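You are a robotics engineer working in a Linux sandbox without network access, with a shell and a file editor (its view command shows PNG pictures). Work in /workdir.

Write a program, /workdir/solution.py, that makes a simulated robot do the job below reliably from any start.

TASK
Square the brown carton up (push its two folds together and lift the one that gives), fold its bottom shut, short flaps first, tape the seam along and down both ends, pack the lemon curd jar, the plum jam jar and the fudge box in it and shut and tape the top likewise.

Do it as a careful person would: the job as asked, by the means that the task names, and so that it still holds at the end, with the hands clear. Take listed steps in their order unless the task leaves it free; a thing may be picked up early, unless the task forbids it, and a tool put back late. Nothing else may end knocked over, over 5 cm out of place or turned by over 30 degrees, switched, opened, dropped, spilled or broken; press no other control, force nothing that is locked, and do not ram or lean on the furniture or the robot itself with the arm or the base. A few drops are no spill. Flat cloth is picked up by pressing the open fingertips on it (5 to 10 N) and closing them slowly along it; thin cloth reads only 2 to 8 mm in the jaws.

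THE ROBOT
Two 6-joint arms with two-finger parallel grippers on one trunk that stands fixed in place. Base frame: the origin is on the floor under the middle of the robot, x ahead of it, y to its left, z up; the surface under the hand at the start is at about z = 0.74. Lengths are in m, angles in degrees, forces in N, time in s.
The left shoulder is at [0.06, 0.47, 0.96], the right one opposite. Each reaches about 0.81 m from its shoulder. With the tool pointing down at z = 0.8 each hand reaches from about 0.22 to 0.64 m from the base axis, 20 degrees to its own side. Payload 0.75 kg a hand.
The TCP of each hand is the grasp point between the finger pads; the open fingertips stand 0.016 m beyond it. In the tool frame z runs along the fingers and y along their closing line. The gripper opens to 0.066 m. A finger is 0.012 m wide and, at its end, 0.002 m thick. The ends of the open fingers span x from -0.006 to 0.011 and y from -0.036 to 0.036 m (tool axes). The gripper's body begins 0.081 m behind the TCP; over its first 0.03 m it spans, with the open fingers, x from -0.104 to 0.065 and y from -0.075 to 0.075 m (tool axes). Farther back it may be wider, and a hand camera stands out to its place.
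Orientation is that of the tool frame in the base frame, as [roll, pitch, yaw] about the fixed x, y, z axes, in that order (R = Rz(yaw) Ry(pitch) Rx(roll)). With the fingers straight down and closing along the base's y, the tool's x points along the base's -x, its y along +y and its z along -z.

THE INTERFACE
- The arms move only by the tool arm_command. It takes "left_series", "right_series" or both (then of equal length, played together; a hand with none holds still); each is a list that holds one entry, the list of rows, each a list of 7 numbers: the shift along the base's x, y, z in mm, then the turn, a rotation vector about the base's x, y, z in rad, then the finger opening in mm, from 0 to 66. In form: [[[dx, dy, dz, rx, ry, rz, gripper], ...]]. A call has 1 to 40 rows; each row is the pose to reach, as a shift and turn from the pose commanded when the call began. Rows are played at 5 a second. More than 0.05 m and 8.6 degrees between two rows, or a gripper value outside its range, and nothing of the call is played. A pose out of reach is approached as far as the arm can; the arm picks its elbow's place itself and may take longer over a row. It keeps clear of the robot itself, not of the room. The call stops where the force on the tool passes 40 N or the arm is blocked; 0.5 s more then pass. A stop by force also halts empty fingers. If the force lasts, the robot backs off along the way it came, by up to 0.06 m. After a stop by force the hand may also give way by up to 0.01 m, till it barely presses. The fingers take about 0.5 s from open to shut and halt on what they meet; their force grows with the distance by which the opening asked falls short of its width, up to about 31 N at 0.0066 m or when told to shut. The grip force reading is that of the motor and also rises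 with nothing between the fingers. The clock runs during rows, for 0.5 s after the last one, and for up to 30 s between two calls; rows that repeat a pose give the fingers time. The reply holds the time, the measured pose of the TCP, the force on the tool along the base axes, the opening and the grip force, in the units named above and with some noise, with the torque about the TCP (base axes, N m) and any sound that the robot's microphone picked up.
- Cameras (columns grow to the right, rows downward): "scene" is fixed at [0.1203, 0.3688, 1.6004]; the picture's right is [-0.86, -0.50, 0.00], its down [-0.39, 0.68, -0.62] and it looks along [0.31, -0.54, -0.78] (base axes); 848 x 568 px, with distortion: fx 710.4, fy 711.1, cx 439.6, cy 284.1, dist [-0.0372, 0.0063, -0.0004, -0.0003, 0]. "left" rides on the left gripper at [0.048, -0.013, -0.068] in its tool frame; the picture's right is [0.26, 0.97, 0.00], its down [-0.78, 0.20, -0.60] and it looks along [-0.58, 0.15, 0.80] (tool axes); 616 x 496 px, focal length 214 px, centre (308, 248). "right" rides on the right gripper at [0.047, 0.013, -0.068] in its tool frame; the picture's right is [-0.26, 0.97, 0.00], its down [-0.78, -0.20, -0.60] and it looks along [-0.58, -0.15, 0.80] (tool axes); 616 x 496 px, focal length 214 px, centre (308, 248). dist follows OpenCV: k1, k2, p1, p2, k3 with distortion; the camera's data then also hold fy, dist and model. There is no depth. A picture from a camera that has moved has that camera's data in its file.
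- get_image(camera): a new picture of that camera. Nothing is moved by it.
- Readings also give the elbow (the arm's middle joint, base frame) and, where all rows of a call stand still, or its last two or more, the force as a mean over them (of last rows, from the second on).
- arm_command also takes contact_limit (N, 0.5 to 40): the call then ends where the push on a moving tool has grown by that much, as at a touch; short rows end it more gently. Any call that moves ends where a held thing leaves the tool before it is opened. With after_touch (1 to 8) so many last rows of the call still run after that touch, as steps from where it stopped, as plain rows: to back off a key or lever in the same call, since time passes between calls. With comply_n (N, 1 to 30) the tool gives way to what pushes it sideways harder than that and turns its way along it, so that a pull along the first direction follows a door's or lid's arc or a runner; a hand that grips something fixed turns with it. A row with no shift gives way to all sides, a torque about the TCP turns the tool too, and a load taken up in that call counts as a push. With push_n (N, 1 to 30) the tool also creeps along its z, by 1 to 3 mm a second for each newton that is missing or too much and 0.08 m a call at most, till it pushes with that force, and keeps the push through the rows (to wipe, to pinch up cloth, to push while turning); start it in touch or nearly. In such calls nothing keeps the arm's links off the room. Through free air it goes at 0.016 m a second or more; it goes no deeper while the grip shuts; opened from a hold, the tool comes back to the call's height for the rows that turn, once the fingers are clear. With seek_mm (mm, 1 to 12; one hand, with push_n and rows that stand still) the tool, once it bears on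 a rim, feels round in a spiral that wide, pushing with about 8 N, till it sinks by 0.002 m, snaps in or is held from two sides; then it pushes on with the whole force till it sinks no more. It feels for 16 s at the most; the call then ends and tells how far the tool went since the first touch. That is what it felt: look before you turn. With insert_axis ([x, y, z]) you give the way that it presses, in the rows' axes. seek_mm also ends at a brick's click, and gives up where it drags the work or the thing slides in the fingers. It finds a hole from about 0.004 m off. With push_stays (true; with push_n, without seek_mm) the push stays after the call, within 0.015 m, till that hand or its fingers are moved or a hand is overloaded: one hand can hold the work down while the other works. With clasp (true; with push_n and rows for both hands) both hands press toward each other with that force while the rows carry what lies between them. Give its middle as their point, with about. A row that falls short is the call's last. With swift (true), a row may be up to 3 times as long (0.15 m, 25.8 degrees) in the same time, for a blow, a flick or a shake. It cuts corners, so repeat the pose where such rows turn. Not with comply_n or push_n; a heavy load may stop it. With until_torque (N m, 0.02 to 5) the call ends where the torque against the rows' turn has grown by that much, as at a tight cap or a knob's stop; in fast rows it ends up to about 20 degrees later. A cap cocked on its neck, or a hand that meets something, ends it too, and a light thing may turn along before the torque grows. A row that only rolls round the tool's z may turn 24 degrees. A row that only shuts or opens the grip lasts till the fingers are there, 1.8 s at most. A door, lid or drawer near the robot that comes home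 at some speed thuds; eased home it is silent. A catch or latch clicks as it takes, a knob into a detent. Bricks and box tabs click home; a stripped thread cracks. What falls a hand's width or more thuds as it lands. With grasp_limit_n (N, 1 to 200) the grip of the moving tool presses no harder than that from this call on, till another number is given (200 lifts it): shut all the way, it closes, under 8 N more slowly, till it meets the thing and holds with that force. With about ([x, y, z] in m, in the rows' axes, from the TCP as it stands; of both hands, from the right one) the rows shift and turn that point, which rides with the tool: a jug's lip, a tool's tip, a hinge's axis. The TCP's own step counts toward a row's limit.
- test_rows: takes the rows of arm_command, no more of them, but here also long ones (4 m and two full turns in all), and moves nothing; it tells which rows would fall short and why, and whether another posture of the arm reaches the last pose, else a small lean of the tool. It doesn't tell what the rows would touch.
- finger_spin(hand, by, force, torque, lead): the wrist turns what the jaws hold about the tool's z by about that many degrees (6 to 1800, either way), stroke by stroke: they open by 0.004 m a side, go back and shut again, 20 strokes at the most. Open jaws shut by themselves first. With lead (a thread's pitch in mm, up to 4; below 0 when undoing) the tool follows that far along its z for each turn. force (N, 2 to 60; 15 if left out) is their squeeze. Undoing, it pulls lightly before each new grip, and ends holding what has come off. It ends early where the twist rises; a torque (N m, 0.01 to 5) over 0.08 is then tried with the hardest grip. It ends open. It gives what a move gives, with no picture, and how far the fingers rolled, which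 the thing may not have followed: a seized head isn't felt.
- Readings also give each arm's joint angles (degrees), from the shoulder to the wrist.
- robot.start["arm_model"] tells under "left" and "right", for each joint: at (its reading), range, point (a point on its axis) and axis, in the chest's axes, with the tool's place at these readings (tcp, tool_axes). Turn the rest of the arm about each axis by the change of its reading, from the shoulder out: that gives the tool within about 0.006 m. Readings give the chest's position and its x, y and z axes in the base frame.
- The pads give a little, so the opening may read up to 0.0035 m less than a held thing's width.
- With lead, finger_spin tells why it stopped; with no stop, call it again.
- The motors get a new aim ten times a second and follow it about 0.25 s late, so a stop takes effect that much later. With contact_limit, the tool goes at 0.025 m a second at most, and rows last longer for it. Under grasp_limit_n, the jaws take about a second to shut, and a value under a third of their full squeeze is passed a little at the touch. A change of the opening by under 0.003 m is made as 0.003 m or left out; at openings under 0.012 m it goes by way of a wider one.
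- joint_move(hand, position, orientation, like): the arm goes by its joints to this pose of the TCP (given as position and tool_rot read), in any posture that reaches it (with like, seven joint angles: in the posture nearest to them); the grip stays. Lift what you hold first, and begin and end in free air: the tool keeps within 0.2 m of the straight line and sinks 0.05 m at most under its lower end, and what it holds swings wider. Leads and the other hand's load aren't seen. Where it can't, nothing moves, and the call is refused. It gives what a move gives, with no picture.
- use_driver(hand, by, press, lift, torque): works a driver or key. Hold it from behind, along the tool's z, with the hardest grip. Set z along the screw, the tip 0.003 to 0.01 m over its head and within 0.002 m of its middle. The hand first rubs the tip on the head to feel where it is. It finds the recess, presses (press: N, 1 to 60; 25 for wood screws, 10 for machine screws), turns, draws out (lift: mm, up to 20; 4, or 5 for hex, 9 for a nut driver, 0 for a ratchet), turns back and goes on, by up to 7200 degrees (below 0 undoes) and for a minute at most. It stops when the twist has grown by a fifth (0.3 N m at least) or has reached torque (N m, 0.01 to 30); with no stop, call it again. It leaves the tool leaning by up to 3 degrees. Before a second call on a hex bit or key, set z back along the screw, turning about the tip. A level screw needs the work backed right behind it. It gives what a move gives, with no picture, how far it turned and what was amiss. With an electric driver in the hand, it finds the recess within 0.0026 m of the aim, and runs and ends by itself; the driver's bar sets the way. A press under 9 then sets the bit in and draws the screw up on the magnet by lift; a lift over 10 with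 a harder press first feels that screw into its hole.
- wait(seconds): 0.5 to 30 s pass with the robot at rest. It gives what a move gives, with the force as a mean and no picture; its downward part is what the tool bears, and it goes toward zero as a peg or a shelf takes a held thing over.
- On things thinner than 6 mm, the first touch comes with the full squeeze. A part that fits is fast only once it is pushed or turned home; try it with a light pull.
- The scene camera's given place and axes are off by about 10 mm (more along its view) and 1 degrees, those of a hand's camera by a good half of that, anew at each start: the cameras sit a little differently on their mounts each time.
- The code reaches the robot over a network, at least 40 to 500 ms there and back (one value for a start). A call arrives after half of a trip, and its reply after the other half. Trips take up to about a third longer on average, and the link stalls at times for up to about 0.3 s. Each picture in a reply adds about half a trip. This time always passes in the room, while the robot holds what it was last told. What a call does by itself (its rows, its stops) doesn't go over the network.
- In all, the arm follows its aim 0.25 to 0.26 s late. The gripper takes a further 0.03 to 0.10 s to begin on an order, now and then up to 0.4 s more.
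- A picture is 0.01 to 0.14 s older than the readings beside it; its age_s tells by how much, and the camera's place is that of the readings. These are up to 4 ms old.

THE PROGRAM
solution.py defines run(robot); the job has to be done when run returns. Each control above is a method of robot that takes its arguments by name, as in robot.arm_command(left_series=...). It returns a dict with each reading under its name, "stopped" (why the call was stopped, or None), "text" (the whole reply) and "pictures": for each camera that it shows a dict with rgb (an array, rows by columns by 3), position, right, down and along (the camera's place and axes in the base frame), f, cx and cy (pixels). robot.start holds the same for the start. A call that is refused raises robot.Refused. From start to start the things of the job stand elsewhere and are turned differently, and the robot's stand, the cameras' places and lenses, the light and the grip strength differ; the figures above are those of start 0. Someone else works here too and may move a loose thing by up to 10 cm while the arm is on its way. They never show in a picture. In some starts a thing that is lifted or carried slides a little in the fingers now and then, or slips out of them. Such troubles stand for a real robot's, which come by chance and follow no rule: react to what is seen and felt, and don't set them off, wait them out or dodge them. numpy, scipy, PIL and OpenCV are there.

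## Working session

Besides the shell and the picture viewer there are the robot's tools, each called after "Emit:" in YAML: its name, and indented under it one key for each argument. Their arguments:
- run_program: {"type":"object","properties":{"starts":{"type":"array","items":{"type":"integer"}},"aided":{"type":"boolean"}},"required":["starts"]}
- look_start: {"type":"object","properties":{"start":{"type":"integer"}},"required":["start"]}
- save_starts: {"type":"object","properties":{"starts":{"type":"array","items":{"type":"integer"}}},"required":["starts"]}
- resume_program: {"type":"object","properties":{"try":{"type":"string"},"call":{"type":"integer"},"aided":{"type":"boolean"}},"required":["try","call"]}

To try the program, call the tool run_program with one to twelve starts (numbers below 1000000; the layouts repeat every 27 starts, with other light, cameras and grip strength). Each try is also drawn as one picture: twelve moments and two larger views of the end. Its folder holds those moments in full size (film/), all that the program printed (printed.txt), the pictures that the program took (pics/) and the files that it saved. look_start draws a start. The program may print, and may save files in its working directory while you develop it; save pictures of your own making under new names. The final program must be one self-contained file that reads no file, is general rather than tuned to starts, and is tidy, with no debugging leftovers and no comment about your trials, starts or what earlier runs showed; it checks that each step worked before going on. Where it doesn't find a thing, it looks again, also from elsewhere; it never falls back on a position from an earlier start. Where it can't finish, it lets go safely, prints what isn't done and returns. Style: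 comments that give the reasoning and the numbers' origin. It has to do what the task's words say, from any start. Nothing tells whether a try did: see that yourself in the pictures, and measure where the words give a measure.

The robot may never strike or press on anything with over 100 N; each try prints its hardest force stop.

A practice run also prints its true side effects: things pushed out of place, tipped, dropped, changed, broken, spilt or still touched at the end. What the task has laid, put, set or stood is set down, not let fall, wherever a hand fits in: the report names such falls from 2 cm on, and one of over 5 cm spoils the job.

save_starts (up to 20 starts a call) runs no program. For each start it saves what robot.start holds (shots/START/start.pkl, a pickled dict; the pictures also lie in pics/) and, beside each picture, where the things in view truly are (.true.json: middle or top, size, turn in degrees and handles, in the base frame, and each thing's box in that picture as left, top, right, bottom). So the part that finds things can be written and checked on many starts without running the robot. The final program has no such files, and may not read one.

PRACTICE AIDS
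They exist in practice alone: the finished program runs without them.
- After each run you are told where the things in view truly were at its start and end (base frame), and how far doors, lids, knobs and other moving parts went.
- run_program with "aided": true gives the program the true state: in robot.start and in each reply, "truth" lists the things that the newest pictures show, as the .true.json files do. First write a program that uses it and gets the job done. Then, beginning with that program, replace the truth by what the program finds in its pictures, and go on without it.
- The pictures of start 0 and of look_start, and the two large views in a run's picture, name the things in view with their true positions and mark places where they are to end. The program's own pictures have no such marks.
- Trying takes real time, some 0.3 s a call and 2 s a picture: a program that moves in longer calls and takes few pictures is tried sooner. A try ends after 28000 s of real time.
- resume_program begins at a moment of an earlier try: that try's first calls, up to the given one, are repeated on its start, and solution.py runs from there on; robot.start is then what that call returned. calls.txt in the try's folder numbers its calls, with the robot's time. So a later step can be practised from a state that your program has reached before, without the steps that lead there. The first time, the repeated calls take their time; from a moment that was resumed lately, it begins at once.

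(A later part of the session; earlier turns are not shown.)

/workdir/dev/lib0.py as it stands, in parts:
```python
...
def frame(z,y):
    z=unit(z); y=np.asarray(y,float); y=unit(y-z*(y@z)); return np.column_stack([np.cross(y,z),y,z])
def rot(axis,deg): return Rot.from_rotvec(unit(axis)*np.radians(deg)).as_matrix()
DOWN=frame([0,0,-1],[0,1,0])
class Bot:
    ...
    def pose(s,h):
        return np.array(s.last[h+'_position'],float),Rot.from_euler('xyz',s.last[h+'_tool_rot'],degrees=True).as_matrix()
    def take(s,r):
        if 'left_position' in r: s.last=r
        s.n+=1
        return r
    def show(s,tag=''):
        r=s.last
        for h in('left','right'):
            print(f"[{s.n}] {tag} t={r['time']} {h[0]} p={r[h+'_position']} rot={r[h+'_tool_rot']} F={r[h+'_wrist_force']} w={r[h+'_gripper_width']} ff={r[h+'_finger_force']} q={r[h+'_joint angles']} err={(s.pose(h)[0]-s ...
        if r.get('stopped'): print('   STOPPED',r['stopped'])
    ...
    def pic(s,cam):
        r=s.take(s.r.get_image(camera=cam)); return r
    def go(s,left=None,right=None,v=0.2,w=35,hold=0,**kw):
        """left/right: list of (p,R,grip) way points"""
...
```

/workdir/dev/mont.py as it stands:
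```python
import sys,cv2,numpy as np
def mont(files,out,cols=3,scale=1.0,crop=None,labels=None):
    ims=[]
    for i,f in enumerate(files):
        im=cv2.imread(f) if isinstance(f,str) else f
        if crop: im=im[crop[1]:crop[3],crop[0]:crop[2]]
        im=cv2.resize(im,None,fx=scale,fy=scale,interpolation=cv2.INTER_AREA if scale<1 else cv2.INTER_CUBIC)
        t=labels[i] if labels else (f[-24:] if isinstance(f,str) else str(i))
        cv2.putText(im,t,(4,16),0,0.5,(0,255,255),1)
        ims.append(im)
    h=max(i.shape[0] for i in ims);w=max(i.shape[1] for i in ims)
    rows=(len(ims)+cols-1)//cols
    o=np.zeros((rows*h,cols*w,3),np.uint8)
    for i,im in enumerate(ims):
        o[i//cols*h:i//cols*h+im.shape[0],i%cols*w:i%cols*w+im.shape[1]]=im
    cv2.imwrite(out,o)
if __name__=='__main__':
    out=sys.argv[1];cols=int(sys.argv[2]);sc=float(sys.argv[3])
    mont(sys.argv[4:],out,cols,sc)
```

View /workdir/v/a.png

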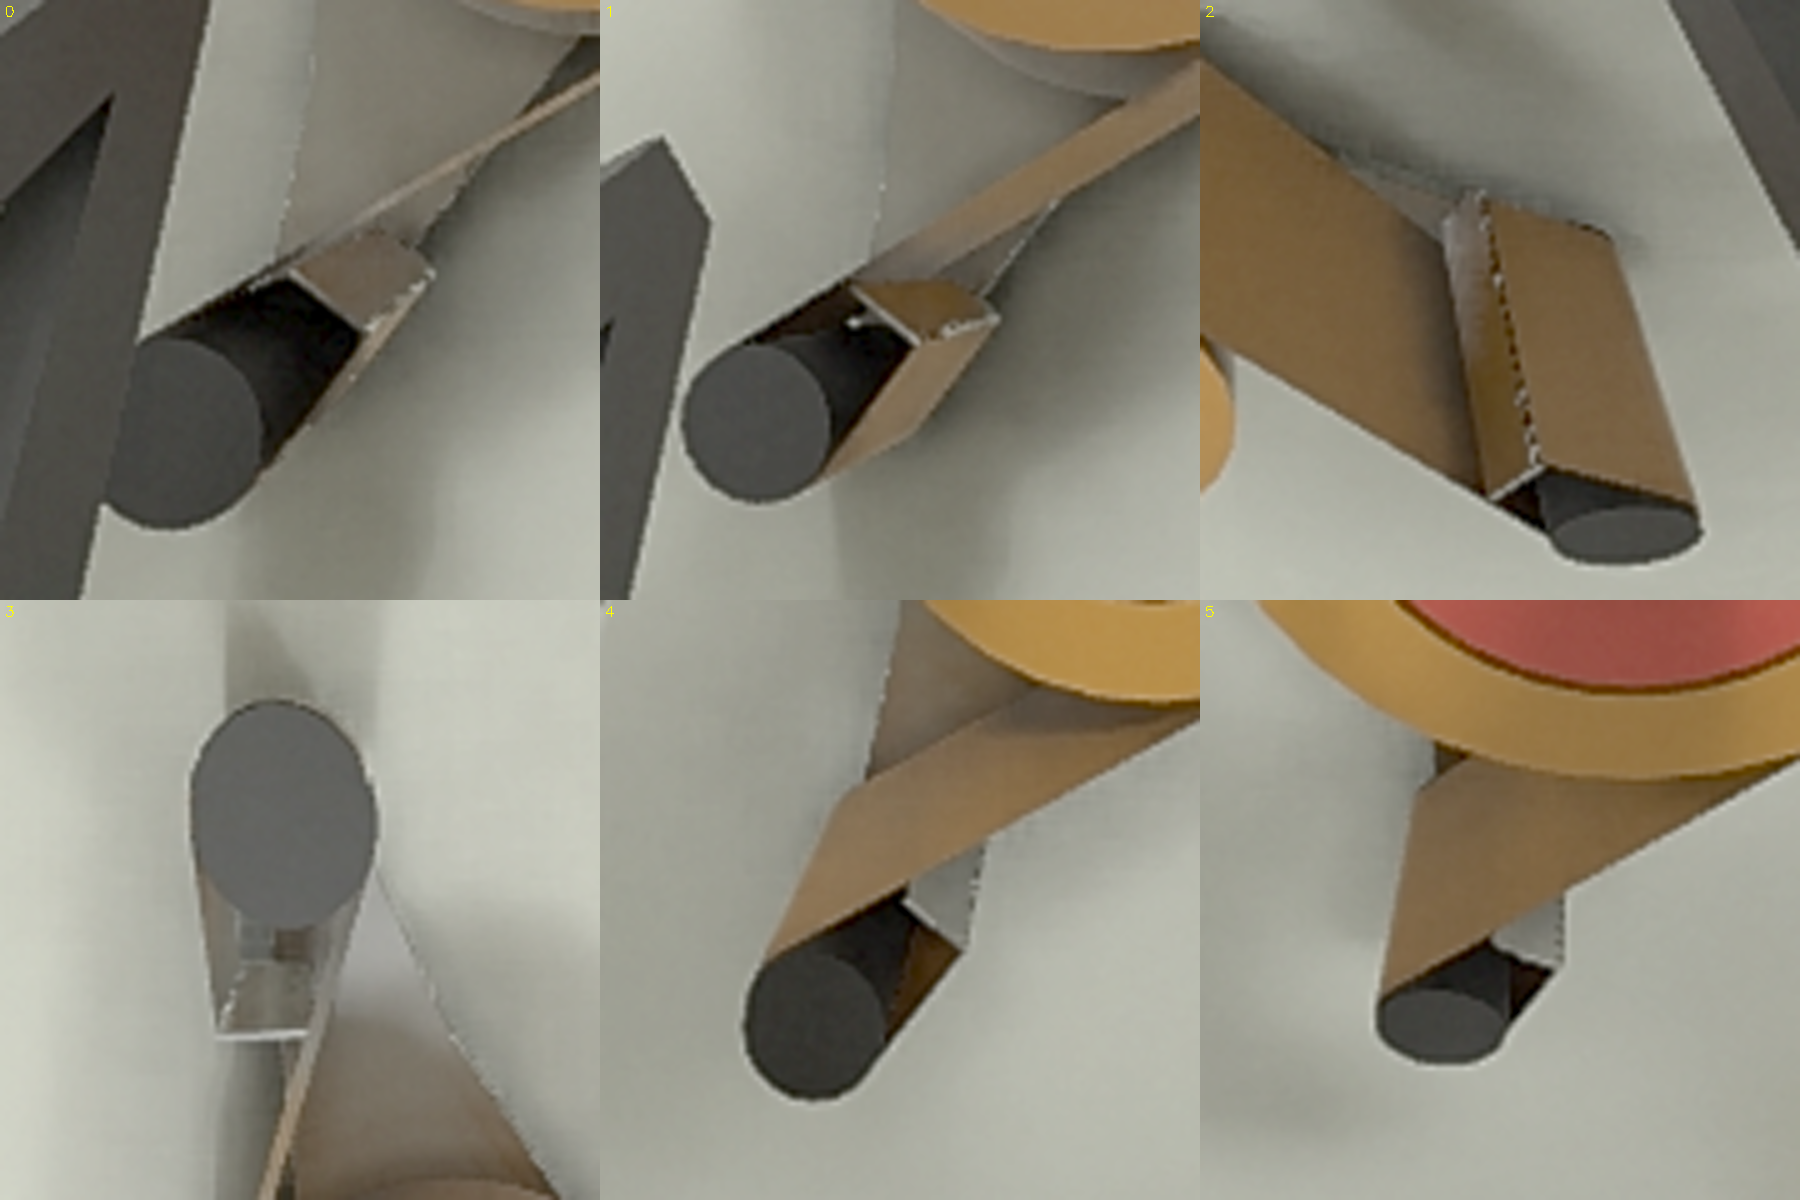

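```bash
cd /workdir; cat >> dev/lib0.py <<'E'
SIDE={'left':1,'right':-1}
def Rz(a): c,s=np.cos(a),np.sin(a); return np.array([[c,-s,0],[s,c,0],[0,0,1]])
def Ry(a): c,s=np.cos(a),np.sin(a); return np.array([[c,0,s],[0,1,0],[-s,0,c]])
def fk(h,q):
    q=np.radians(q); m=-SIDE[h]
    A=Rz(m*q[0]); p=np.array([0.06,0.47*SIDE[h],0.96])+A@Ry(q[1])@[0.06,0,0.3]
    B=A@Ry(q[1]+q[3]); p=p+B@[0,0,0.3]
    R=B@Rz(m*q[4])@Ry(q[5])@Rz(m*q[6])
    return p+R@[0,0,0.1997],R
def ik(h,p,R,flip=False):
    m=-SIDE[h]; w=np.asarray(p)-R@[0,0,0.1997]-[0.06,0.47*SIDE[h],0.96]
    hd=np.arctan2(w[1],w[0]); r=np.hypot(w[0],w[1]); d=np.hypot(r,w[2]); a=np.hypot(.06,.3); off=np.arctan2(.06,.3)
    c=(d*d-a*a-.09)/(2*a*.3)
    if abs(c)>1: return None
    e=np.arccos(c); q2=np.arctan2(r,w[2])-np.arctan2(.3*np.sin(e),a+.3*c)-off; q4=e+off
    W=(Rz(hd)@Ry(q2+q4)).T@R
    s=-1 if flip else 1
    q6=s*np.arccos(np.clip(W[2,2],-1,1)); q5=np.arctan2(s*W[1,2],s*W[0,2]); q7=np.arctan2(s*W[2,1],-s*W[2,0])
    return np.degrees([m*hd,q2,0,q4,m*q5,q6,m*q7])
def T(r,name):
    for t in r.get('truth',[]):
        if t['name']==name: return t
def state(r):
    o=''
    for t in r.get('truth',[]):
        n=t['name']
        if n=='brown carton': o+=f"C{t['centre']} yaw{t['yaw']} tilt{t['tilt']} "
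        elif 'now' in t: o+=''.join(w[0] for w in n.split()[2:])+f"={t['now']:.0f} "
    return o
def brief(b,tag,hs=('left','right')):
    r=b.last; o=f"[{b.n}] {tag} t={r['time']} "
    for h in hs:
        o+=f"{h[0]}: p={np.round(np.array(r[h+'_position'])*1000).astype(int)} e={np.round((b.pose(h)[0]-b.cmd[h][0])*1000).astype(int)} F={np.round(r[h+'_wrist_force']).astype(int)} w={r[h+'_gripper_width']*1000:.0f} "
    extra=[l for l in r['text'].split('\n') if not l.startswith(('left','right','time','chest'))]
    print(o,state(r),*extra)
E
cat > dev/e2.py <<'E'
def run(robot):
    b=Bot(robot)
    C=T(robot.start,'brown carton'); c=np.array(C['centre']); a=np.radians(C['yaw'])
    u=np.array([np.cos(a),np.sin(a),0]); Z=np.array([0,0,1.]); n=np.cross(Z,u); c[2]=0.74
    LF=c-0.105*u; H=c+0.105*u; RF=H+0.15*u
    # gripper outline
    p=np.array([0.52,0.33,1.15]); cam=robot.start['pictures']['scene']['along']
    R=frame([1,0,0],np.cross(cam,[1,0,0])); 
    if R[1,1]<0: R=R@rot(Z,180)
    b.go(right=([0.4,-0.4,0.95],DOWN),left=([0.45,0.3,1.05],frame([1,0,-1],[0,1,0])))
    b.go(left=(p,R)); b.pic('scene'); b.show('g1')
    b.go(left=(p,R@rot(Z,90))); b.pic('scene'); b.show('g2')
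    b.go(left=(p,R@rot(Z,90),0),hold=4); b.pic('scene'); b.show('g3'); b.pic('left')
    b.go(left=([0.45,0.3,1.05],frame([1,0,-1],[0,1,0]),66))
    th=np.radians(40)
    RL=frame(u*np.sin(th)-Z*np.cos(th),n)
    th=np.radians(52)
    zt=-u*np.sin(th)-Z*np.cos(th)
    RR=frame(zt,Z)
    print(RL,RR)
    tipL=RL@[0.009,0,0.016]; tipR=RR@[0.002,-0.034,0.016]
    pl=LF-0.02*u-tipL; pr=RF+0.02*u-tipR
    print(ik('left',pl,RL),ik('right',pr,RR))
    b.go(left=[(pl+0.15*Z,RL),(pl+0.03*Z,RL)],right=[(pr+0.15*Z,RR),(pr+0.03*Z,RR)]); brief(b,'above')
    b.pic('scene'); b.pic('left'); b.pic('right')
    for dz in (0.015,0.005,0,-0.005,-0.01):
        b.go(left=(pl+dz*Z,RL),right=(pr+dz*Z,RR),v=0.03); brief(b,f'dz {dz}')
    print(pl,pr)
    b.pic('scene'); b.pic('left'); b.pic('right')
    for d in (0.01,0.02,0.025,0.03,0.035,0.04,0.045):
        b.go(left=(pl-0.008*Z+min(d,0.022)*u,RL),right=(pr-0.008*Z-d*u,RR),v=0.03); brief(b,f'in {d}')
    b.pic('scene'); b.pic('left'); b.pic('right')
    for al in (5,10,20,30,45,60):
        t=H+0.128*(u*np.cos(np.radians(al))+Z*np.sin(np.radians(al)))
        b.go(right=(t-tipR,RR),v=0.05); brief(b,f'al {al}')
    b.pic('scene'); b.pic('left'); b.pic('right')
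E
cat dev/lib0.py dev/e2.py > solution.py; python3 - <<'E'
import sys; sys.path.insert(0,'dev')
from lib0 import *
q=[3.0, 37.2, 0.0, 75.6, -15.0, 101.0, -40.7]
p,R=fk('right',q); print(p,Rot.from_matrix(R).as_euler('xyz',degrees=True), ik('right',p,R))
p,R=fk('left',[51.5, 14.2, 0.0, 74.4, 0.1, 92.3, 51.3]); print(p,Rot.from_matrix(R).as_euler('xyz',degrees=True))
Z=np.array([0,0,1.]);u=np.array([0,-1,0.]);n=np.cross(Z,u)
th=np.radians(40)
print(ik('left',[0.43,0.06,0.76],frame(u*np.sin(th)-Z*np.cos(th),n)))
th=np.radians(52)
for s in (1,-1): print(ik('right',[0.41,-0.36,0.77],frame(-u*np.sin(th)-Z*np.cos(th),s*Z)))
E
```

```text
[ 0.4593 -0.4999  0.8866] [ 167.4608  -34.9451 -130.7181] [  3.   37.2   0.   75.6 -15.  101.  -40.7]
[0.3265 0.1344 1.0438] [179.3601  -0.6407 179.8003]
[  37.2775   45.3967    0.       90.3724   63.4656   34.8683 -103.8583]
[ -7.7071  36.589    0.     118.5357  65.5623  59.0633 -60.9231]
[ -7.7071  36.589    0.     118.5357  65.5623  59.0633 119.0769]
```

Emit:
run_program:
  starts: [1]
  aided: true

```text
start 1: the program ran to its end; ended at 51 s after 40 calls; force stops 7, the hardest at 50 N; side effects: gift carton left is still touched; gift carton right is still touched; picture: runs/004_start1/film.png
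truly, at the start (base frame, m): brown carton middle [0.43, -0.069, 0.742], turned -94.0 degrees; lemon curd jar middle [0.292, 0.128, 0.772], turned 56.0 degrees; brown carton inside top [0.388, -0.065, 0.818], turned -94.0 degrees; plum jam jar middle [0.575, 0.067, 0.772], turned -2.0 degrees; fudge box middle [0.52, 0.192, 0.757], turned 19.0 degrees; brown carton back bottom flap middle [0.333, -0.212, 0.751], turned to 0.0 degrees (shut 90.0, open 0.0); brown carton front bottom flap middle [0.344, -0.062, 0.742], turned to 0.0 degrees (shut 90.0, open 0.0); brown carton back wall middle [0.419, -0.218, 0.751], turned to 178.0 degrees (shut 90.0, open 0.0); brown carton left bottom flap middle [0.35, -0.032, 0.748], turned to 0.0 degrees (shut 90.0, open 0.0); brown carton left wall middle [0.432, -0.039, 0.748], turned to 2.0 degrees (shut 90.0, open 0.0); brown carton back top flap middle [0.505, -0.225, 0.751], turned to 0.0 degrees (shut 90.0, open 0.0); brown carton front top flap middle [0.516, -0.075, 0.742], turned to 0.0 degrees (shut 90.0, open 0.0); brown carton left top flap middle [0.515, -0.045, 0.748], turned to 0.0 degrees (shut 90.0, open 0.0); red tape gun middle [0.464, -0.499, 0.769], turned 31.0 degrees
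truly, at the end (base frame, m): brown carton middle [0.434, -0.062, 0.781], turned -94.0 degrees; lemon curd jar middle [0.292, 0.128, 0.772], turned 56.0 degrees; brown carton inside top [0.394, -0.031, 0.852], turned -94.0 degrees; plum jam jar middle [0.575, 0.067, 0.772], turned -2.0 degrees; fudge box middle [0.52, 0.192, 0.757], turned 19.0 degrees; brown carton back wall middle [0.425, -0.197, 0.845], turned to 178.0 degrees (shut 90.0, open 0.0); brown carton left wall middle [0.436, -0.032, 0.776], turned to 2.0 degrees (shut 90.0, open 0.0); brown carton back bottom flap middle [0.339, -0.191, 0.845], turned to 0.0 degrees (shut 90.0, open 0.0); brown carton back top flap middle [0.511, -0.203, 0.845], turned to 0.0 degrees (shut 90.0, open 0.0); brown carton left top flap middle [0.518, -0.037, 0.776], turned to 0.0 degrees (shut 90.0, open 0.0); brown carton left bottom flap middle [0.354, -0.026, 0.776], turned to 0.0 degrees (shut 90.0, open 0.0); brown carton front top flap middle [0.52, -0.068, 0.781], turned to 0.0 degrees (shut 90.0, open 0.0); brown carton front bottom flap middle [0.348, -0.056, 0.781], turned to 0.0 degrees (shut 90.0, open 0.0); red tape gun middle [0.464, -0.499, 0.769], turned 31.0 degrees
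truly, parts that move: brown carton back bottom flap turns from 90 (shut) to 0 (open) degrees: 0 at the start, 0 to 0 on the way, 0 at the end; brown carton front bottom flap turns from 90 (shut) to 0 (open) degrees: 0 at the start, 0 to 0 on the way, 0 at the end; brown carton back wall turns from 90 (shut) to 0 (open) degrees: 178 at the start, 178 to 178 on the way, 178 at the end; brown carton left bottom flap turns from 90 (shut) to 0 (open) degrees: 0 at the start, 0 to 0 on the way, 0 at the end; brown carton left wall turns from 90 (shut) to 0 (open) degrees: 2 at the start, 2 to 2 on the way, 2 at the end; brown carton back top flap turns from 90 (shut) to 0 (open) degrees: 0 at the start, 0 to 0 on the way, 0 at the end; brown carton front top flap turns from 90 (shut) to 0 (open) degrees: 0 at the start, 0 to 0 on the way, 0 at the end; brown carton left top flap turns from 90 (shut) to 0 (open) degrees: 0 at the start, 0 to 0 on the way, 0 at the end
 415 -332  777] e=[0 0 0] F=[0 0 3] w=66  C[0.43, -0.07, 0.742] yaw-94.0 tilt0 rw=2 lw=2 bw=178 rbf=-0 ltf=0 rtf=-0 lbf=0 bbf=0 ftf=0 btf=0 fbf=0  stops so far: 6, the hardest at 50 N stopped in row 7 (right hand): the force on the tool passed its limit at 50 N (the readings are from after the stop); the commanded pose is now the measured one
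STOP: stopped in row 7 (right hand): the force on the tool passed its limit at 50 N (the readings are from after the stop); the commanded pose is now the measured one
[28] in 0.045 t=39.4 l: p=[445  42 761] e=[0 0 0] F=[-2  3  5] w=65 r: p=[ 417 -331  777] e=[0 0 0] F=[-1 -1  3] w=66  C[0.43, -0.071, 0.742] yaw-94.0 tilt0 rw=2 lw=2 bw=178 rbf=-0 ltf=0 rtf=-0 lbf=0 bbf=0 btf=0 ftf=0 fbf=0  stops so far: 7, the hardest at 50 N stopped in row 7 (right hand): the force on the tool passed its limit at 50 N (the readings are from after the stop); the commanded pose is now the measured one
[32] al 5 t=42.4 l: p=[448  44 761] e=[3 3 0] F=[0 6 3] w=66 r: p=[ 414 -302  780] e=[-3 -9 -8] F=[ 0 -7 -4] w=66  C[0.432, -0.068, 0.745] yaw-95.0 tilt2 rw=2 bw=178 lw=2 rbf=-0 rtf=-0 bbf=0 ltf=0 lbf=0 btf=0 ftf=0 fbf=0  stops so far: 7, the hardest at 50 N
[33] al 10 t=43.6 l: p=[448  45 761] e=[3 3 0] F=[0 0 2] w=66 r: p=[ 415 -294  792] e=[-2 -3 -7] F=[ 2 -1 -6] w=66  C[0.433, -0.068, 0.749] yaw-94.0 tilt4 rw=2 bw=178 lw=2 rbf=-0 rtf=-0 bbf=0 ltf=0 btf=0 lbf=0 ftf=0 fbf=0  stops so far: 7, the hardest at 50 N
[34] al 20 t=45.0 l: p=[448  45 761] e=[3 3 0] F=[0 1 0] w=66 r: p=[ 417 -289  814] e=[ 0 -3 -6] F=[ 4 -1 -5] w=66  C[0.434, -0.067, 0.756] yaw-94.0 tilt8 rw=2 bw=178 lw=2 rbf=-0 rtf=-0 bbf=0 ltf=0 btf=0 lbf=0 ftf=0 fbf=0  stops so far: 7, the hardest at 50 N
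[35] al 30 t=46.4 l: p=[448  45 761] e=[3 3 0] F=[1 1 1] w=66 r: p=[ 416 -280  833] e=[-1 -3 -8] F=[ 2  0 -6] w=66  C[0.433, -0.067, 0.763] yaw-94.0 tilt11 rw=2 bw=178 lw=2 rbf=-0 rtf=-0 bbf=0 ltf=0 btf=0 lbf=0 ftf=0 fbf=0  stops so far: 7, the hardest at 50 N
[36] al 45 t=47.9 l: p=[448  45 761] e=[3 3 0] F=[0 1 0] w=66 r: p=[ 416 -259  859] e=[-3 -3 -8] F=[ 0 -2 -6] w=66  C[0.433, -0.065, 0.772] yaw-94.0 tilt17 rw=2 bw=178 rbf=-0 lw=2 bbf=0 rtf=-0 ltf=0 btf=0 lbf=0 ftf=0 fbf=0  stops so far: 7, the hardest at 50 N
[37] al 60 t=49.5 l: p=[448  45 761] e=[3 3 0] F=[1 0 1] w=66 r: p=[ 419 -232  878] e=[ -2  -3 -10] F=[ 1  0 -5] w=66  C[0.434, -0.062, 0.781] yaw-94.0 tilt22 rw=2 bw=178 rbf=-0 lw=2 bbf=0 rtf=-0 btf=0 ltf=0 lbf=0 ftf=0 fbf=0  stops so far: 7, the hardest at 50 N
```

```bash
cd /workdir; grep -v "{'name" runs/004_start1/printed.txt | cut -c1-170 | head -42; ls runs/004_start1/pics/*.png | tr '\n' ' '; python3 dev/mont.py v/a.png 3 0.75 $(ls runs/004_start1/pics/*.png | sed -n '4,6p;11,19p')
```

```text
[3] g1 t=4.9 l p=[0.5178, 0.3287, 1.1435] rot=[-93.7, 47.0, -93.4] F=[-5.9, 1.6, 1.8] w=0.066 ff=0.2 q=[28.3, -8.3, 0.0, 120.5, -122.3, 33.2, 171.4] err=[-2.2 -1.3 -6.5]
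[3] g1 t=4.9 r p=[0.4015, -0.3987, 0.9515] rot=[179.4, -0.2, 179.8] F=[3.9, 1.2, 2.1] w=0.066 ff=0.1 q=[11.4, 1.8, 0.0, 109.1, 0.7, 69.2, 11.4] err=[1.5 1.3 1.5]
[5] g2 t=8.7 l p=[0.5164, 0.3281, 1.1471] rot=[92.3, 46.7, 92.4] F=[-3.7, 1.9, 0.1] w=0.066 ff=0.0 q=[29.4, -8.1, 0.0, 120.2, -120.7, 35.9, 83.9] err=[-3.6 -1.9 -2.9]
[5] g2 t=8.7 r p=[0.4016, -0.3988, 0.9512] rot=[179.4, -0.2, 179.7] F=[2.1, 1.0, 1.7] w=0.066 ff=0.1 q=[11.4, 1.8, 0.0, 109.1, 0.7, 69.2, 11.4] err=[1.6 1.2 1.2]
[7] g3 t=11.2 l p=[0.5165, 0.3283, 1.1472] rot=[92.1, 46.3, 92.6] F=[-3.5, 2.9, 0.9] w=0.0 ff=26.1 q=[29.5, -8.0, 0.0, 120.2, -120.6, 36.3, 83.4] err=[-3.5 -1.7 -2.8]
[7] g3 t=11.2 r p=[0.4014, -0.3988, 0.951] rot=[179.4, -0.2, 179.7] F=[3.1, 0.6, 0.8] w=0.066 ff=0.0 q=[11.4, 1.8, 0.0, 109.2, 0.7, 69.2, 11.4] err=[1.4 1.2 1. ]
[[ 0.0534  0.9976 -0.0448]
 [ 0.7642 -0.0698 -0.6412]
 [-0.6428 -0.     -0.766 ]] [[-0.9976  0.0429  0.055 ]
 [ 0.0698  0.6142  0.7861]
 [ 0.      0.788  -0.6157]]
[  36.1001   47.7297    0.       85.7343   59.4778   39.2059 -103.4208] [ -3.7008  34.5691   0.     121.1204  72.4173  55.7529 -60.1306]
[10] above t=18.8 l: p=[434  59 790] e=[-5  0  2] F=[2 0 2] w=66 r: p=[ 412 -334  812] e=[-1  1  6] F=[ 0 -1  3] w=66  C[0.43, -0.069, 0.742] yaw-94.0 tilt0 lw=2 bw=178 l
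[14] dz 0.015 t=21.4 l: p=[432  61 771] e=[-7  2 -2] F=[-3  3  3] w=66 r: p=[ 411 -334  797] e=[-3  1  5] F=[-3 -1  3] w=66  C[0.43, -0.069, 0.742] yaw-94.0 tilt0 rw=2 lw
[15] dz 0.005 t=22.6 l: p=[430  61 761] e=[-8  2 -2] F=[-5  4  3] w=66 r: p=[ 409 -334  787] e=[-5  2  5] F=[-5  0  4] w=66  C[0.43, -0.069, 0.742] yaw-94.0 tilt0 rw=2 lw
[16] dz 0 t=23.6 l: p=[432  61 760] e=[-7  2  2] F=[-9  9 12] w=65 r: p=[ 409 -334  781] e=[-4  1  5] F=[-5 -1  4] w=66  C[0.43, -0.069, 0.742] yaw-94.0 tilt0 rw=2 lw=2 r
[17] dz -0.005 t=24.6 l: p=[432  61 761] e=[-7  2  8] F=[-13  13  19] w=64 r: p=[ 409 -334  777] e=[-4  1  5] F=[-5 -1  5] w=66  C[0.43, -0.069, 0.742] yaw-94.0 tilt0 rw=
[18] dz -0.01 t=25.5 l: p=[433  61 760] e=[-6  2 12] F=[-19  19  26] w=63 r: p=[ 410 -334  776] e=[-4  1 10] F=[-10  -3  16] w=65  C[0.43, -0.069, 0.742] yaw-94.0 tilt0 r
[0.439  0.0591 0.758 ] [ 0.4134 -0.3352  0.7766]
STOP: stopped in row 2 (left hand): the force on the tool passed its limit at 40 N (the readings are from after the stop); the commanded pose is now the measured one
[22] in 0.01 t=27.9 l: p=[435  60 760] e=[0 0 0] F=[3 0 2] w=66 r: p=[ 410 -334  777] e=[0 0 0] F=[-2 -2  6] w=65  C[0.43, -0.069, 0.742] yaw-94.0 tilt0 rw=2 lw=2 rbf=-0 
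STOP: stopped in row 4 (right hand): the force on the tool passed its limit at 43 N (the readings are from after the stop); the commanded pose is now the measured one
[23] in 0.02 t=29.7 l: p=[447  51 761] e=[0 0 0] F=[3 0 2] w=66 r: p=[ 411 -334  777] e=[0 0 0] F=[-1 -2  4] w=65  C[0.43, -0.069, 0.742] yaw-94.0 tilt0 rw=2 lw=2 bw=178 
STOP: stopped in row 5 (right hand): the force on the tool passed its limit at 45 N (the readings are from after the stop); the commanded pose is now the measured one
[24] in 0.025 t=31.5 l: p=[446  47 761] e=[0 0 0] F=[2 1 3] w=65 r: p=[ 412 -334  777] e=[0 0 0] F=[-1 -2  4] w=65  C[0.43, -0.069, 0.742] yaw-94.0 tilt0 rw=2 lw=2 bw=178
STOP: stopped in row 6 (right hand): the force on the tool passed its limit at 48 N (the readings are from after the stop); the commanded pose is now the measured one
[25] in 0.03 t=33.4 l: p=[446  46 761] e=[0 0 0] F=[-1  3  4] w=65 r: p=[ 412 -334  777] e=[0 0 0] F=[-1 -2  4] w=66  C[0.43, -0.069, 0.742] yaw-94.0 tilt0 rw=2 lw=2 bw=1
STOP: stopped in row 6 (right hand): the force on the tool passed its limit at 48 N (the readings are from after the stop); the commanded pose is now the measured one
[26] in 0.035 t=35.3 l: p=[446  44 761] e=[0 0 0] F=[-2  3  6] w=65 r: p=[ 414 -333  777] e=[0 0 0] F=[-1 -1  2] w=66  C[0.43, -0.069, 0.742] yaw-94.0 tilt0 rw=2 lw=2 bw=
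STOP: stopped in row 7 (right hand): the force on the tool passed its limit at 50 N (the readings are from after the stop); the commanded pose is now the measured one
[27] in 0.04 t=37.3 l: p=[445  42 761] e=[0 0 0] F=[0 2 5] w=65 r: p=[ 415 -332  777] e=[0 0 0] F=[0 0 3] w=66  C[0.43, -0.07, 0.742] yaw-94.0 tilt0 rw=2 lw=2 bw=178 rbf=
STOP: stopped in row 7 (right hand): the force on the tool passed its limit at 50 N (the readings are from after the stop); the commanded pose is now the measured one
[28] in 0.045 t=39.4 l: p=[445  42 761] e=[0 0 0] F=[-2  3  5] w=65 r: p=[ 417 -331  777] e=[0 0 0] F=[-1 -1  3] w=66  C[0.43, -0.071, 0.742] yaw-94.0 tilt0 rw=2 lw=2 bw=
[32] al 5 t=42.4 l: p=[448  44 761] e=[3 3 0] F=[0 6 3] w=66 r: p=[ 414 -302  780] e=[-3 -9 -8] F=[ 0 -7 -4] w=66  C[0.432, -0.068, 0.745] yaw-95.0 tilt2 rw=2 bw=178 lw=2
[33] al 10 t=43.6 l: p=[448  45 761] e=[3 3 0] F=[0 0 2] w=66 r: p=[ 415 -294  792] e=[-2 -3 -7] F=[ 2 -1 -6] w=66  C[0.433, -0.068, 0.749] yaw-94.0 tilt4 rw=2 bw=178 lw=
[34] al 20 t=45.0 l: p=[448  45 761] e=[3 3 0] F=[0 1 0] w=66 r: p=[ 417 -289  814] e=[ 0 -3 -6] F=[ 4 -1 -5] w=66  C[0.434, -0.067, 0.756] yaw-94.0 tilt8 rw=2 bw=178 lw=
[35] al 30 t=46.4 l: p=[448  45 761] e=[3 3 0] F=[1 1 1] w=66 r: p=[ 416 -280  833] e=[-1 -3 -8] F=[ 2  0 -6] w=66  C[0.433, -0.067, 0.763] yaw-94.0 tilt11 rw=2 bw=178 lw
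[36] al 45 t=47.9 l: p=[448  45 761] e=[3 3 0] F=[0 1 0] w=66 r: p=[ 416 -259  859] e=[-3 -3 -8] F=[ 0 -2 -6] w=66  C[0.433, -0.065, 0.772] yaw-94.0 tilt17 rw=2 bw=178 rb
[37] al 60 t=49.5 l: p=[448  45 761] e=[3 3 0] F=[1 0 1] w=66 r: p=[ 419 -232  878] e=[ -2  -3 -10] F=[ 1  0 -5] w=66  C[0.434, -0.062, 0.781] yaw-94.0 tilt22 rw=2 bw=178
runs/004_start1/pics/000_left.png runs/004_start1/pics/000_right.png runs/004_start1/pics/000_scene.png runs/004_start1/pics/003_scene.png runs/004_start1/pics/005_scene.png runs/004_start1/pics/007_scene.png runs/004_start1/pics/008_left.png runs/004_start1/pics/012_scene.png runs/004_start1/pics/013_left.png runs/004_start1/pics/014_right.png runs/004_start1/pics/021_scene.png runs/004_start1/pics/022_left.png runs/004_start1/pics/023_right.png runs/004_start1/pics/033_scene.png runs/004_start1/pics/034_left.png runs/004_start1/pics/035_right.png runs/004_start1/pics/043_scene.png runs/004_start1/pics/044_left.png runs/004_start1/pics/045_right.png 
```

View /workdir/v/a.png

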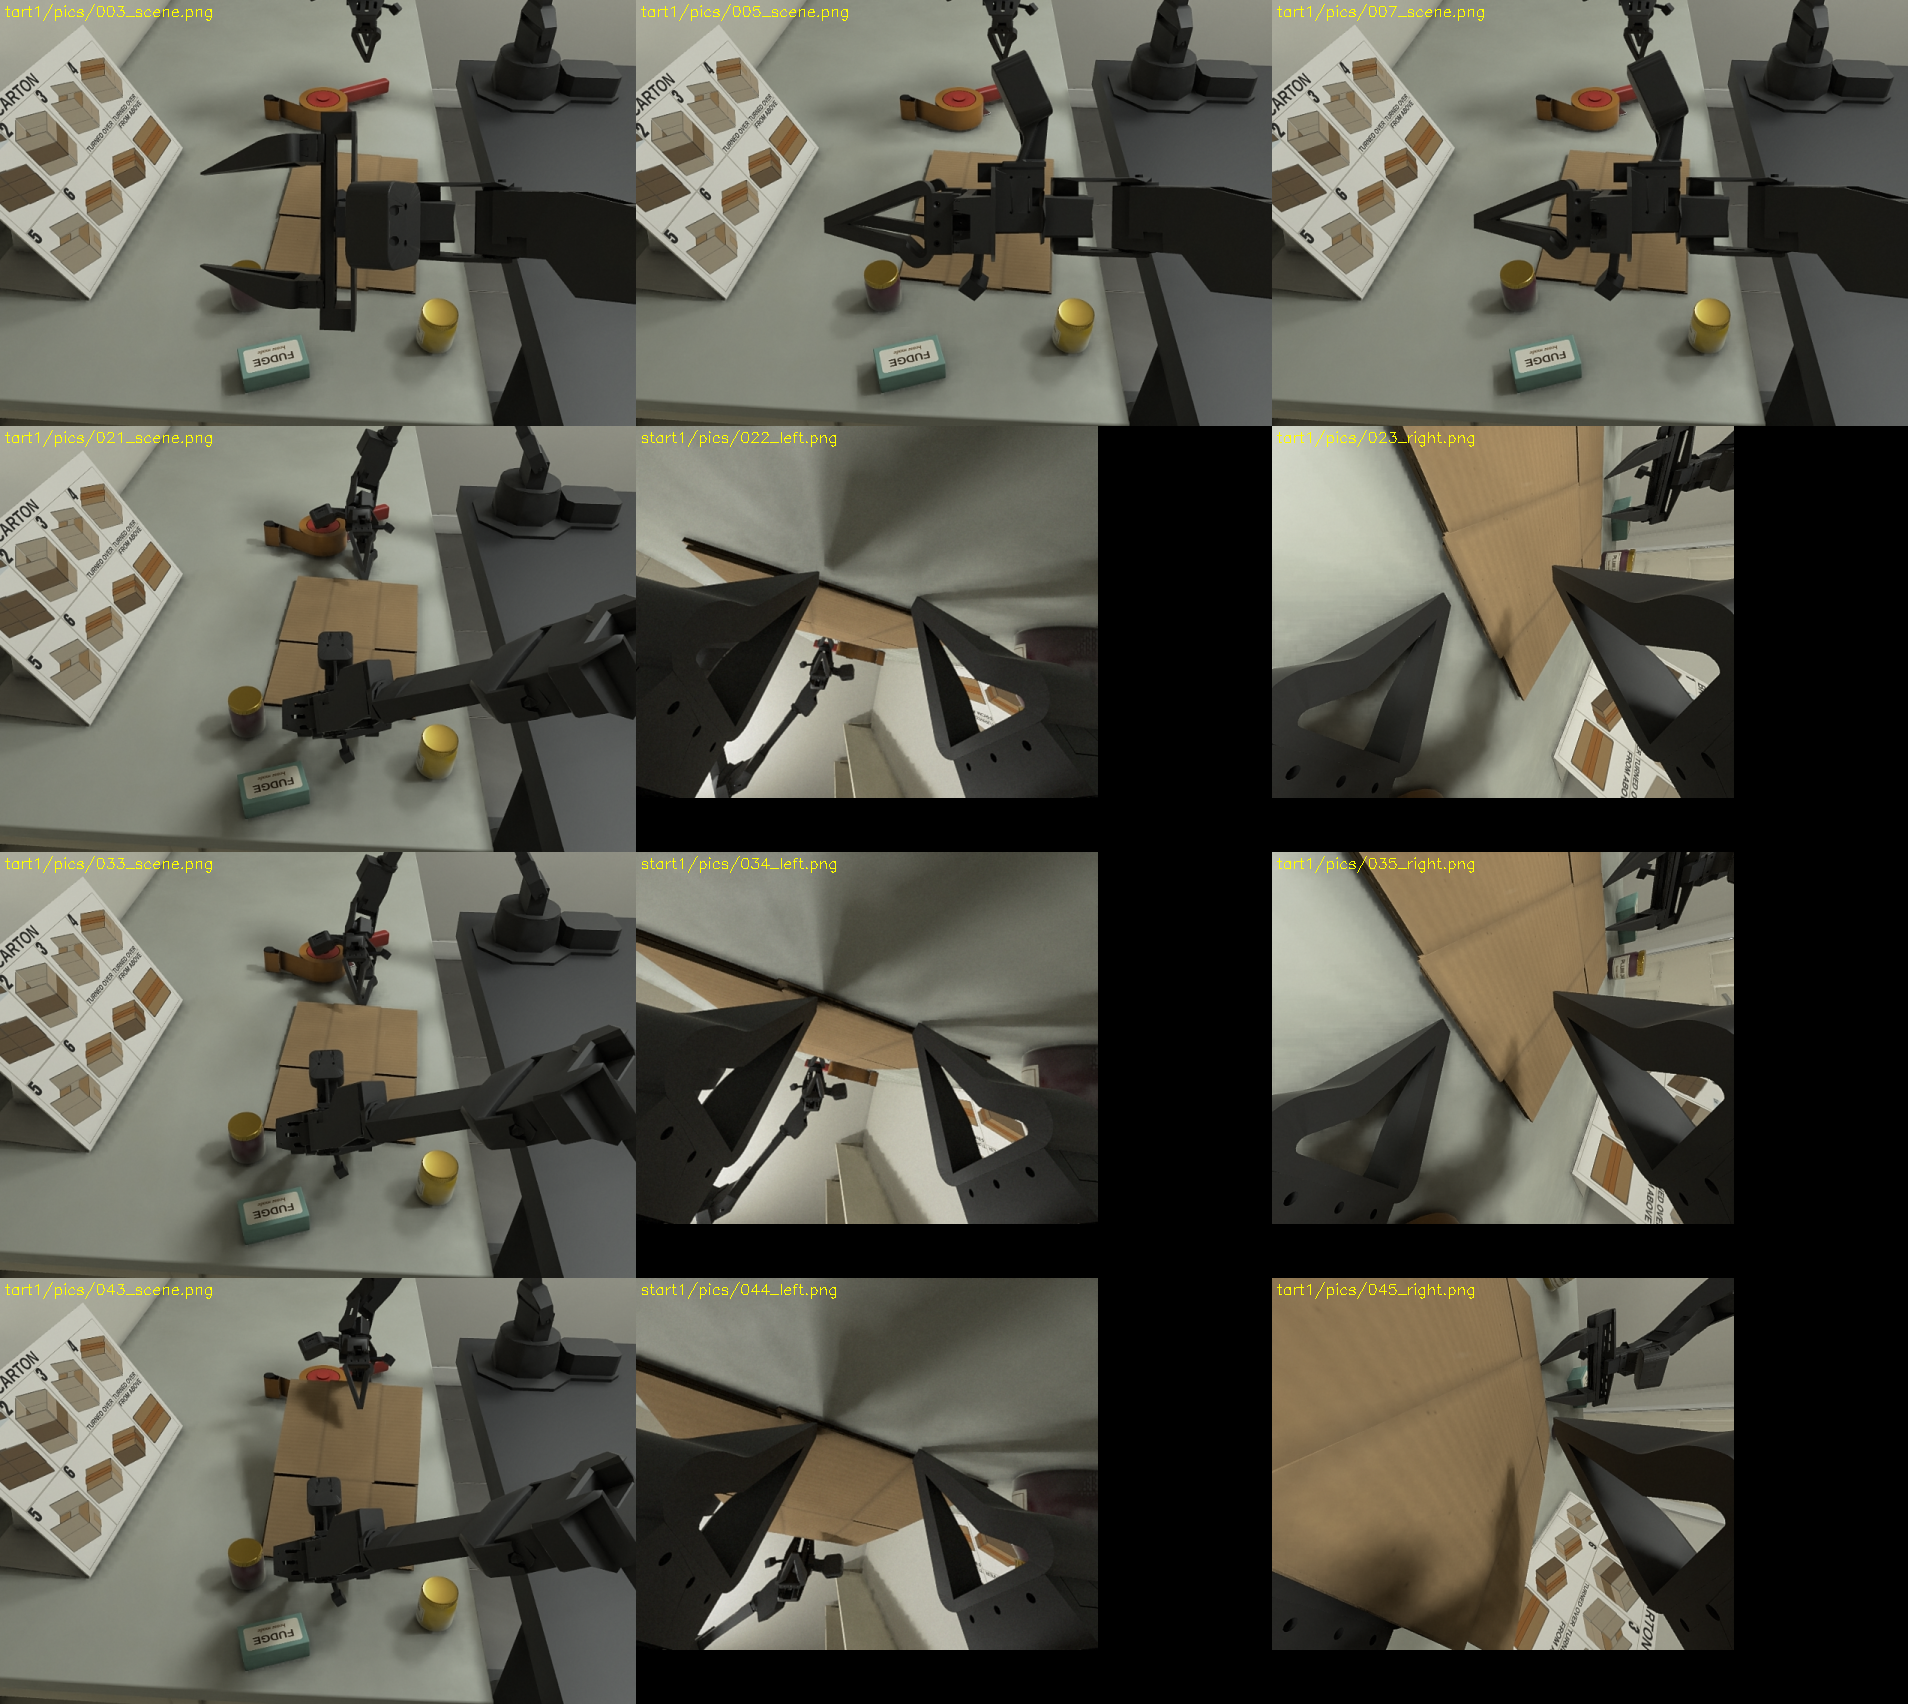

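```bash
cd /workdir; cat > dev/viz.py <<'E'
import json,cv2,numpy as np
def loadcam(f):
    d=json.load(open(f.replace('.png','.json')))
    d={k:(np.array(v,float) if isinstance(v,list) else v) for k,v in d.items()}
    d['rgb']=cv2.imread(f)[:,:,::-1].copy(); return d
def proj(c,P):
    P=np.atleast_2d(P)-c['position']; z=P@c['along']; x=P@c['right']/z; y=P@c['down']/z
    if 'dist' in c:
        k1,k2,p1,p2,k3=c['dist']; r=x*x+y*y; g=1+k1*r+k2*r*r+k3*r**3
        x,y=x*g+2*p1*x*y+p2*(r+2*x*x),y*g+p1*(r+2*y*y)+2*p2*x*y
    return np.stack([c['cx']+c['f']*x,c['cy']+c.get('fy',c['f'])*y],-1)
E
python3 - <<'E'
import sys; sys.path.insert(0,'dev')
from viz import *; from lib0 import *; from mont import mont
ims=[]
for f,p,r,ax in (('003',[0.5178, 0.3287, 1.1435],[-93.7, 47.0, -93.4],1),('007',[0.5165, 0.3283, 1.1472],[92.1, 46.3, 92.6],0)):
    c=loadcam(f'runs/004_start1/pics/{f}_scene.png'); R=Rot.from_euler('xyz',r,degrees=True).as_matrix()
    A,Zs=np.meshgrid(np.arange(-.13,.13,.0003),np.arange(0.04,-.26,-.0003),indexing='ij')
    P=np.array(p)+A.reshape(-1,1)*R[:,ax]+Zs.reshape(-1,1)*R[:,2]
    uv=proj(c,P).reshape(*A.shape,2).astype('float32')
    im=cv2.remap(c['rgb'][:,:,::-1].copy(),uv[...,0],uv[...,1],cv2.INTER_CUBIC); im=(255*(im/255.)**0.55).astype('uint8')
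    for a in range(-120,121,20):
        y=int((a/1000+.13)/.0003); cv2.line(im,(0,y),(1000,y),(0,200,0),1); cv2.putText(im,str(a),(0,y),0,.5,(0,0,255))
    for z in range(20,-260,-20):
        x=int((.04-z/1000)/.0003); cv2.line(im,(x,0),(x,900),(0,200,0),1); cv2.putText(im,str(z),(x,30),0,.5,(0,0,255))
    ims.append(im)
mont(ims,'v/a.png',2,0.9)
E
cat > dev/e3.py <<'E'
def run(robot):
    b=Bot(robot)
    C=T(robot.start,'brown carton'); c=np.array(C['centre']); a=np.radians(C['yaw'])
    u=np.array([np.cos(a),np.sin(a),0]); Z=np.array([0,0,1.]); n=np.cross(Z,u); c[2]=0.74
    LF=c-0.105*u; H=c+0.105*u; RF=H+0.15*u
    th=np.radians(45)
    RL=frame(u*np.sin(th)-Z*np.cos(th),n)
    RR=frame(-Z,-n)
    tipL=RL@[0.009,0,0.016]; tipR=RR@[0.007,0,0.016]
    print(RR)
    pl=LF-0.012*u-tipL; pr=RF+0.02*u-tipR
    print(ik('left',pl,RL),ik('right',pr,RR))
    b.go(left=[(pl+0.15*Z,RL),(pl+0.03*Z,RL)],right=[(pr+0.15*Z,RR),(pr+0.03*Z,RR)]); brief(b,'above')
    b.go(left=(pl+0.000*Z,RL),right=(pr-0.002*Z,RR),v=0.03); brief(b,f'down')
    b.pic('scene')
    for d in (0.02,0.03,0.035,0.04,0.045):
        b.go(right=(pr-0.002*Z-d*u,RR),v=0.03); brief(b,f'in {d}')
    for al in (3,6,10,15,20,30,45,60,75,90,100):
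        t=H+0.136*(u*np.cos(np.radians(al))+Z*np.sin(np.radians(al)))
        b.go(right=(t-tipR,RR),v=0.05); brief(b,f'al {al}')
        if al in (30,60,100): b.pic('scene')
    b.go(right=(b.cmd['right'][0]+0.12*u+0.02*Z,RR),v=0.05); brief(b,f'off')
    b.take(robot.wait(seconds=3)); brief(b,'wait')
    b.pic('scene'); b.pic('left'); b.pic('right')
E
sed -i 's/if not l.startswith((.left.,.right.,.time.,.chest.))/if l and not l.startswith(("left","right","time","chest","stops so far"))/' dev/lib0.py
cat dev/lib0.py dev/e3.py > solution.py
```

```text
(no output)
```

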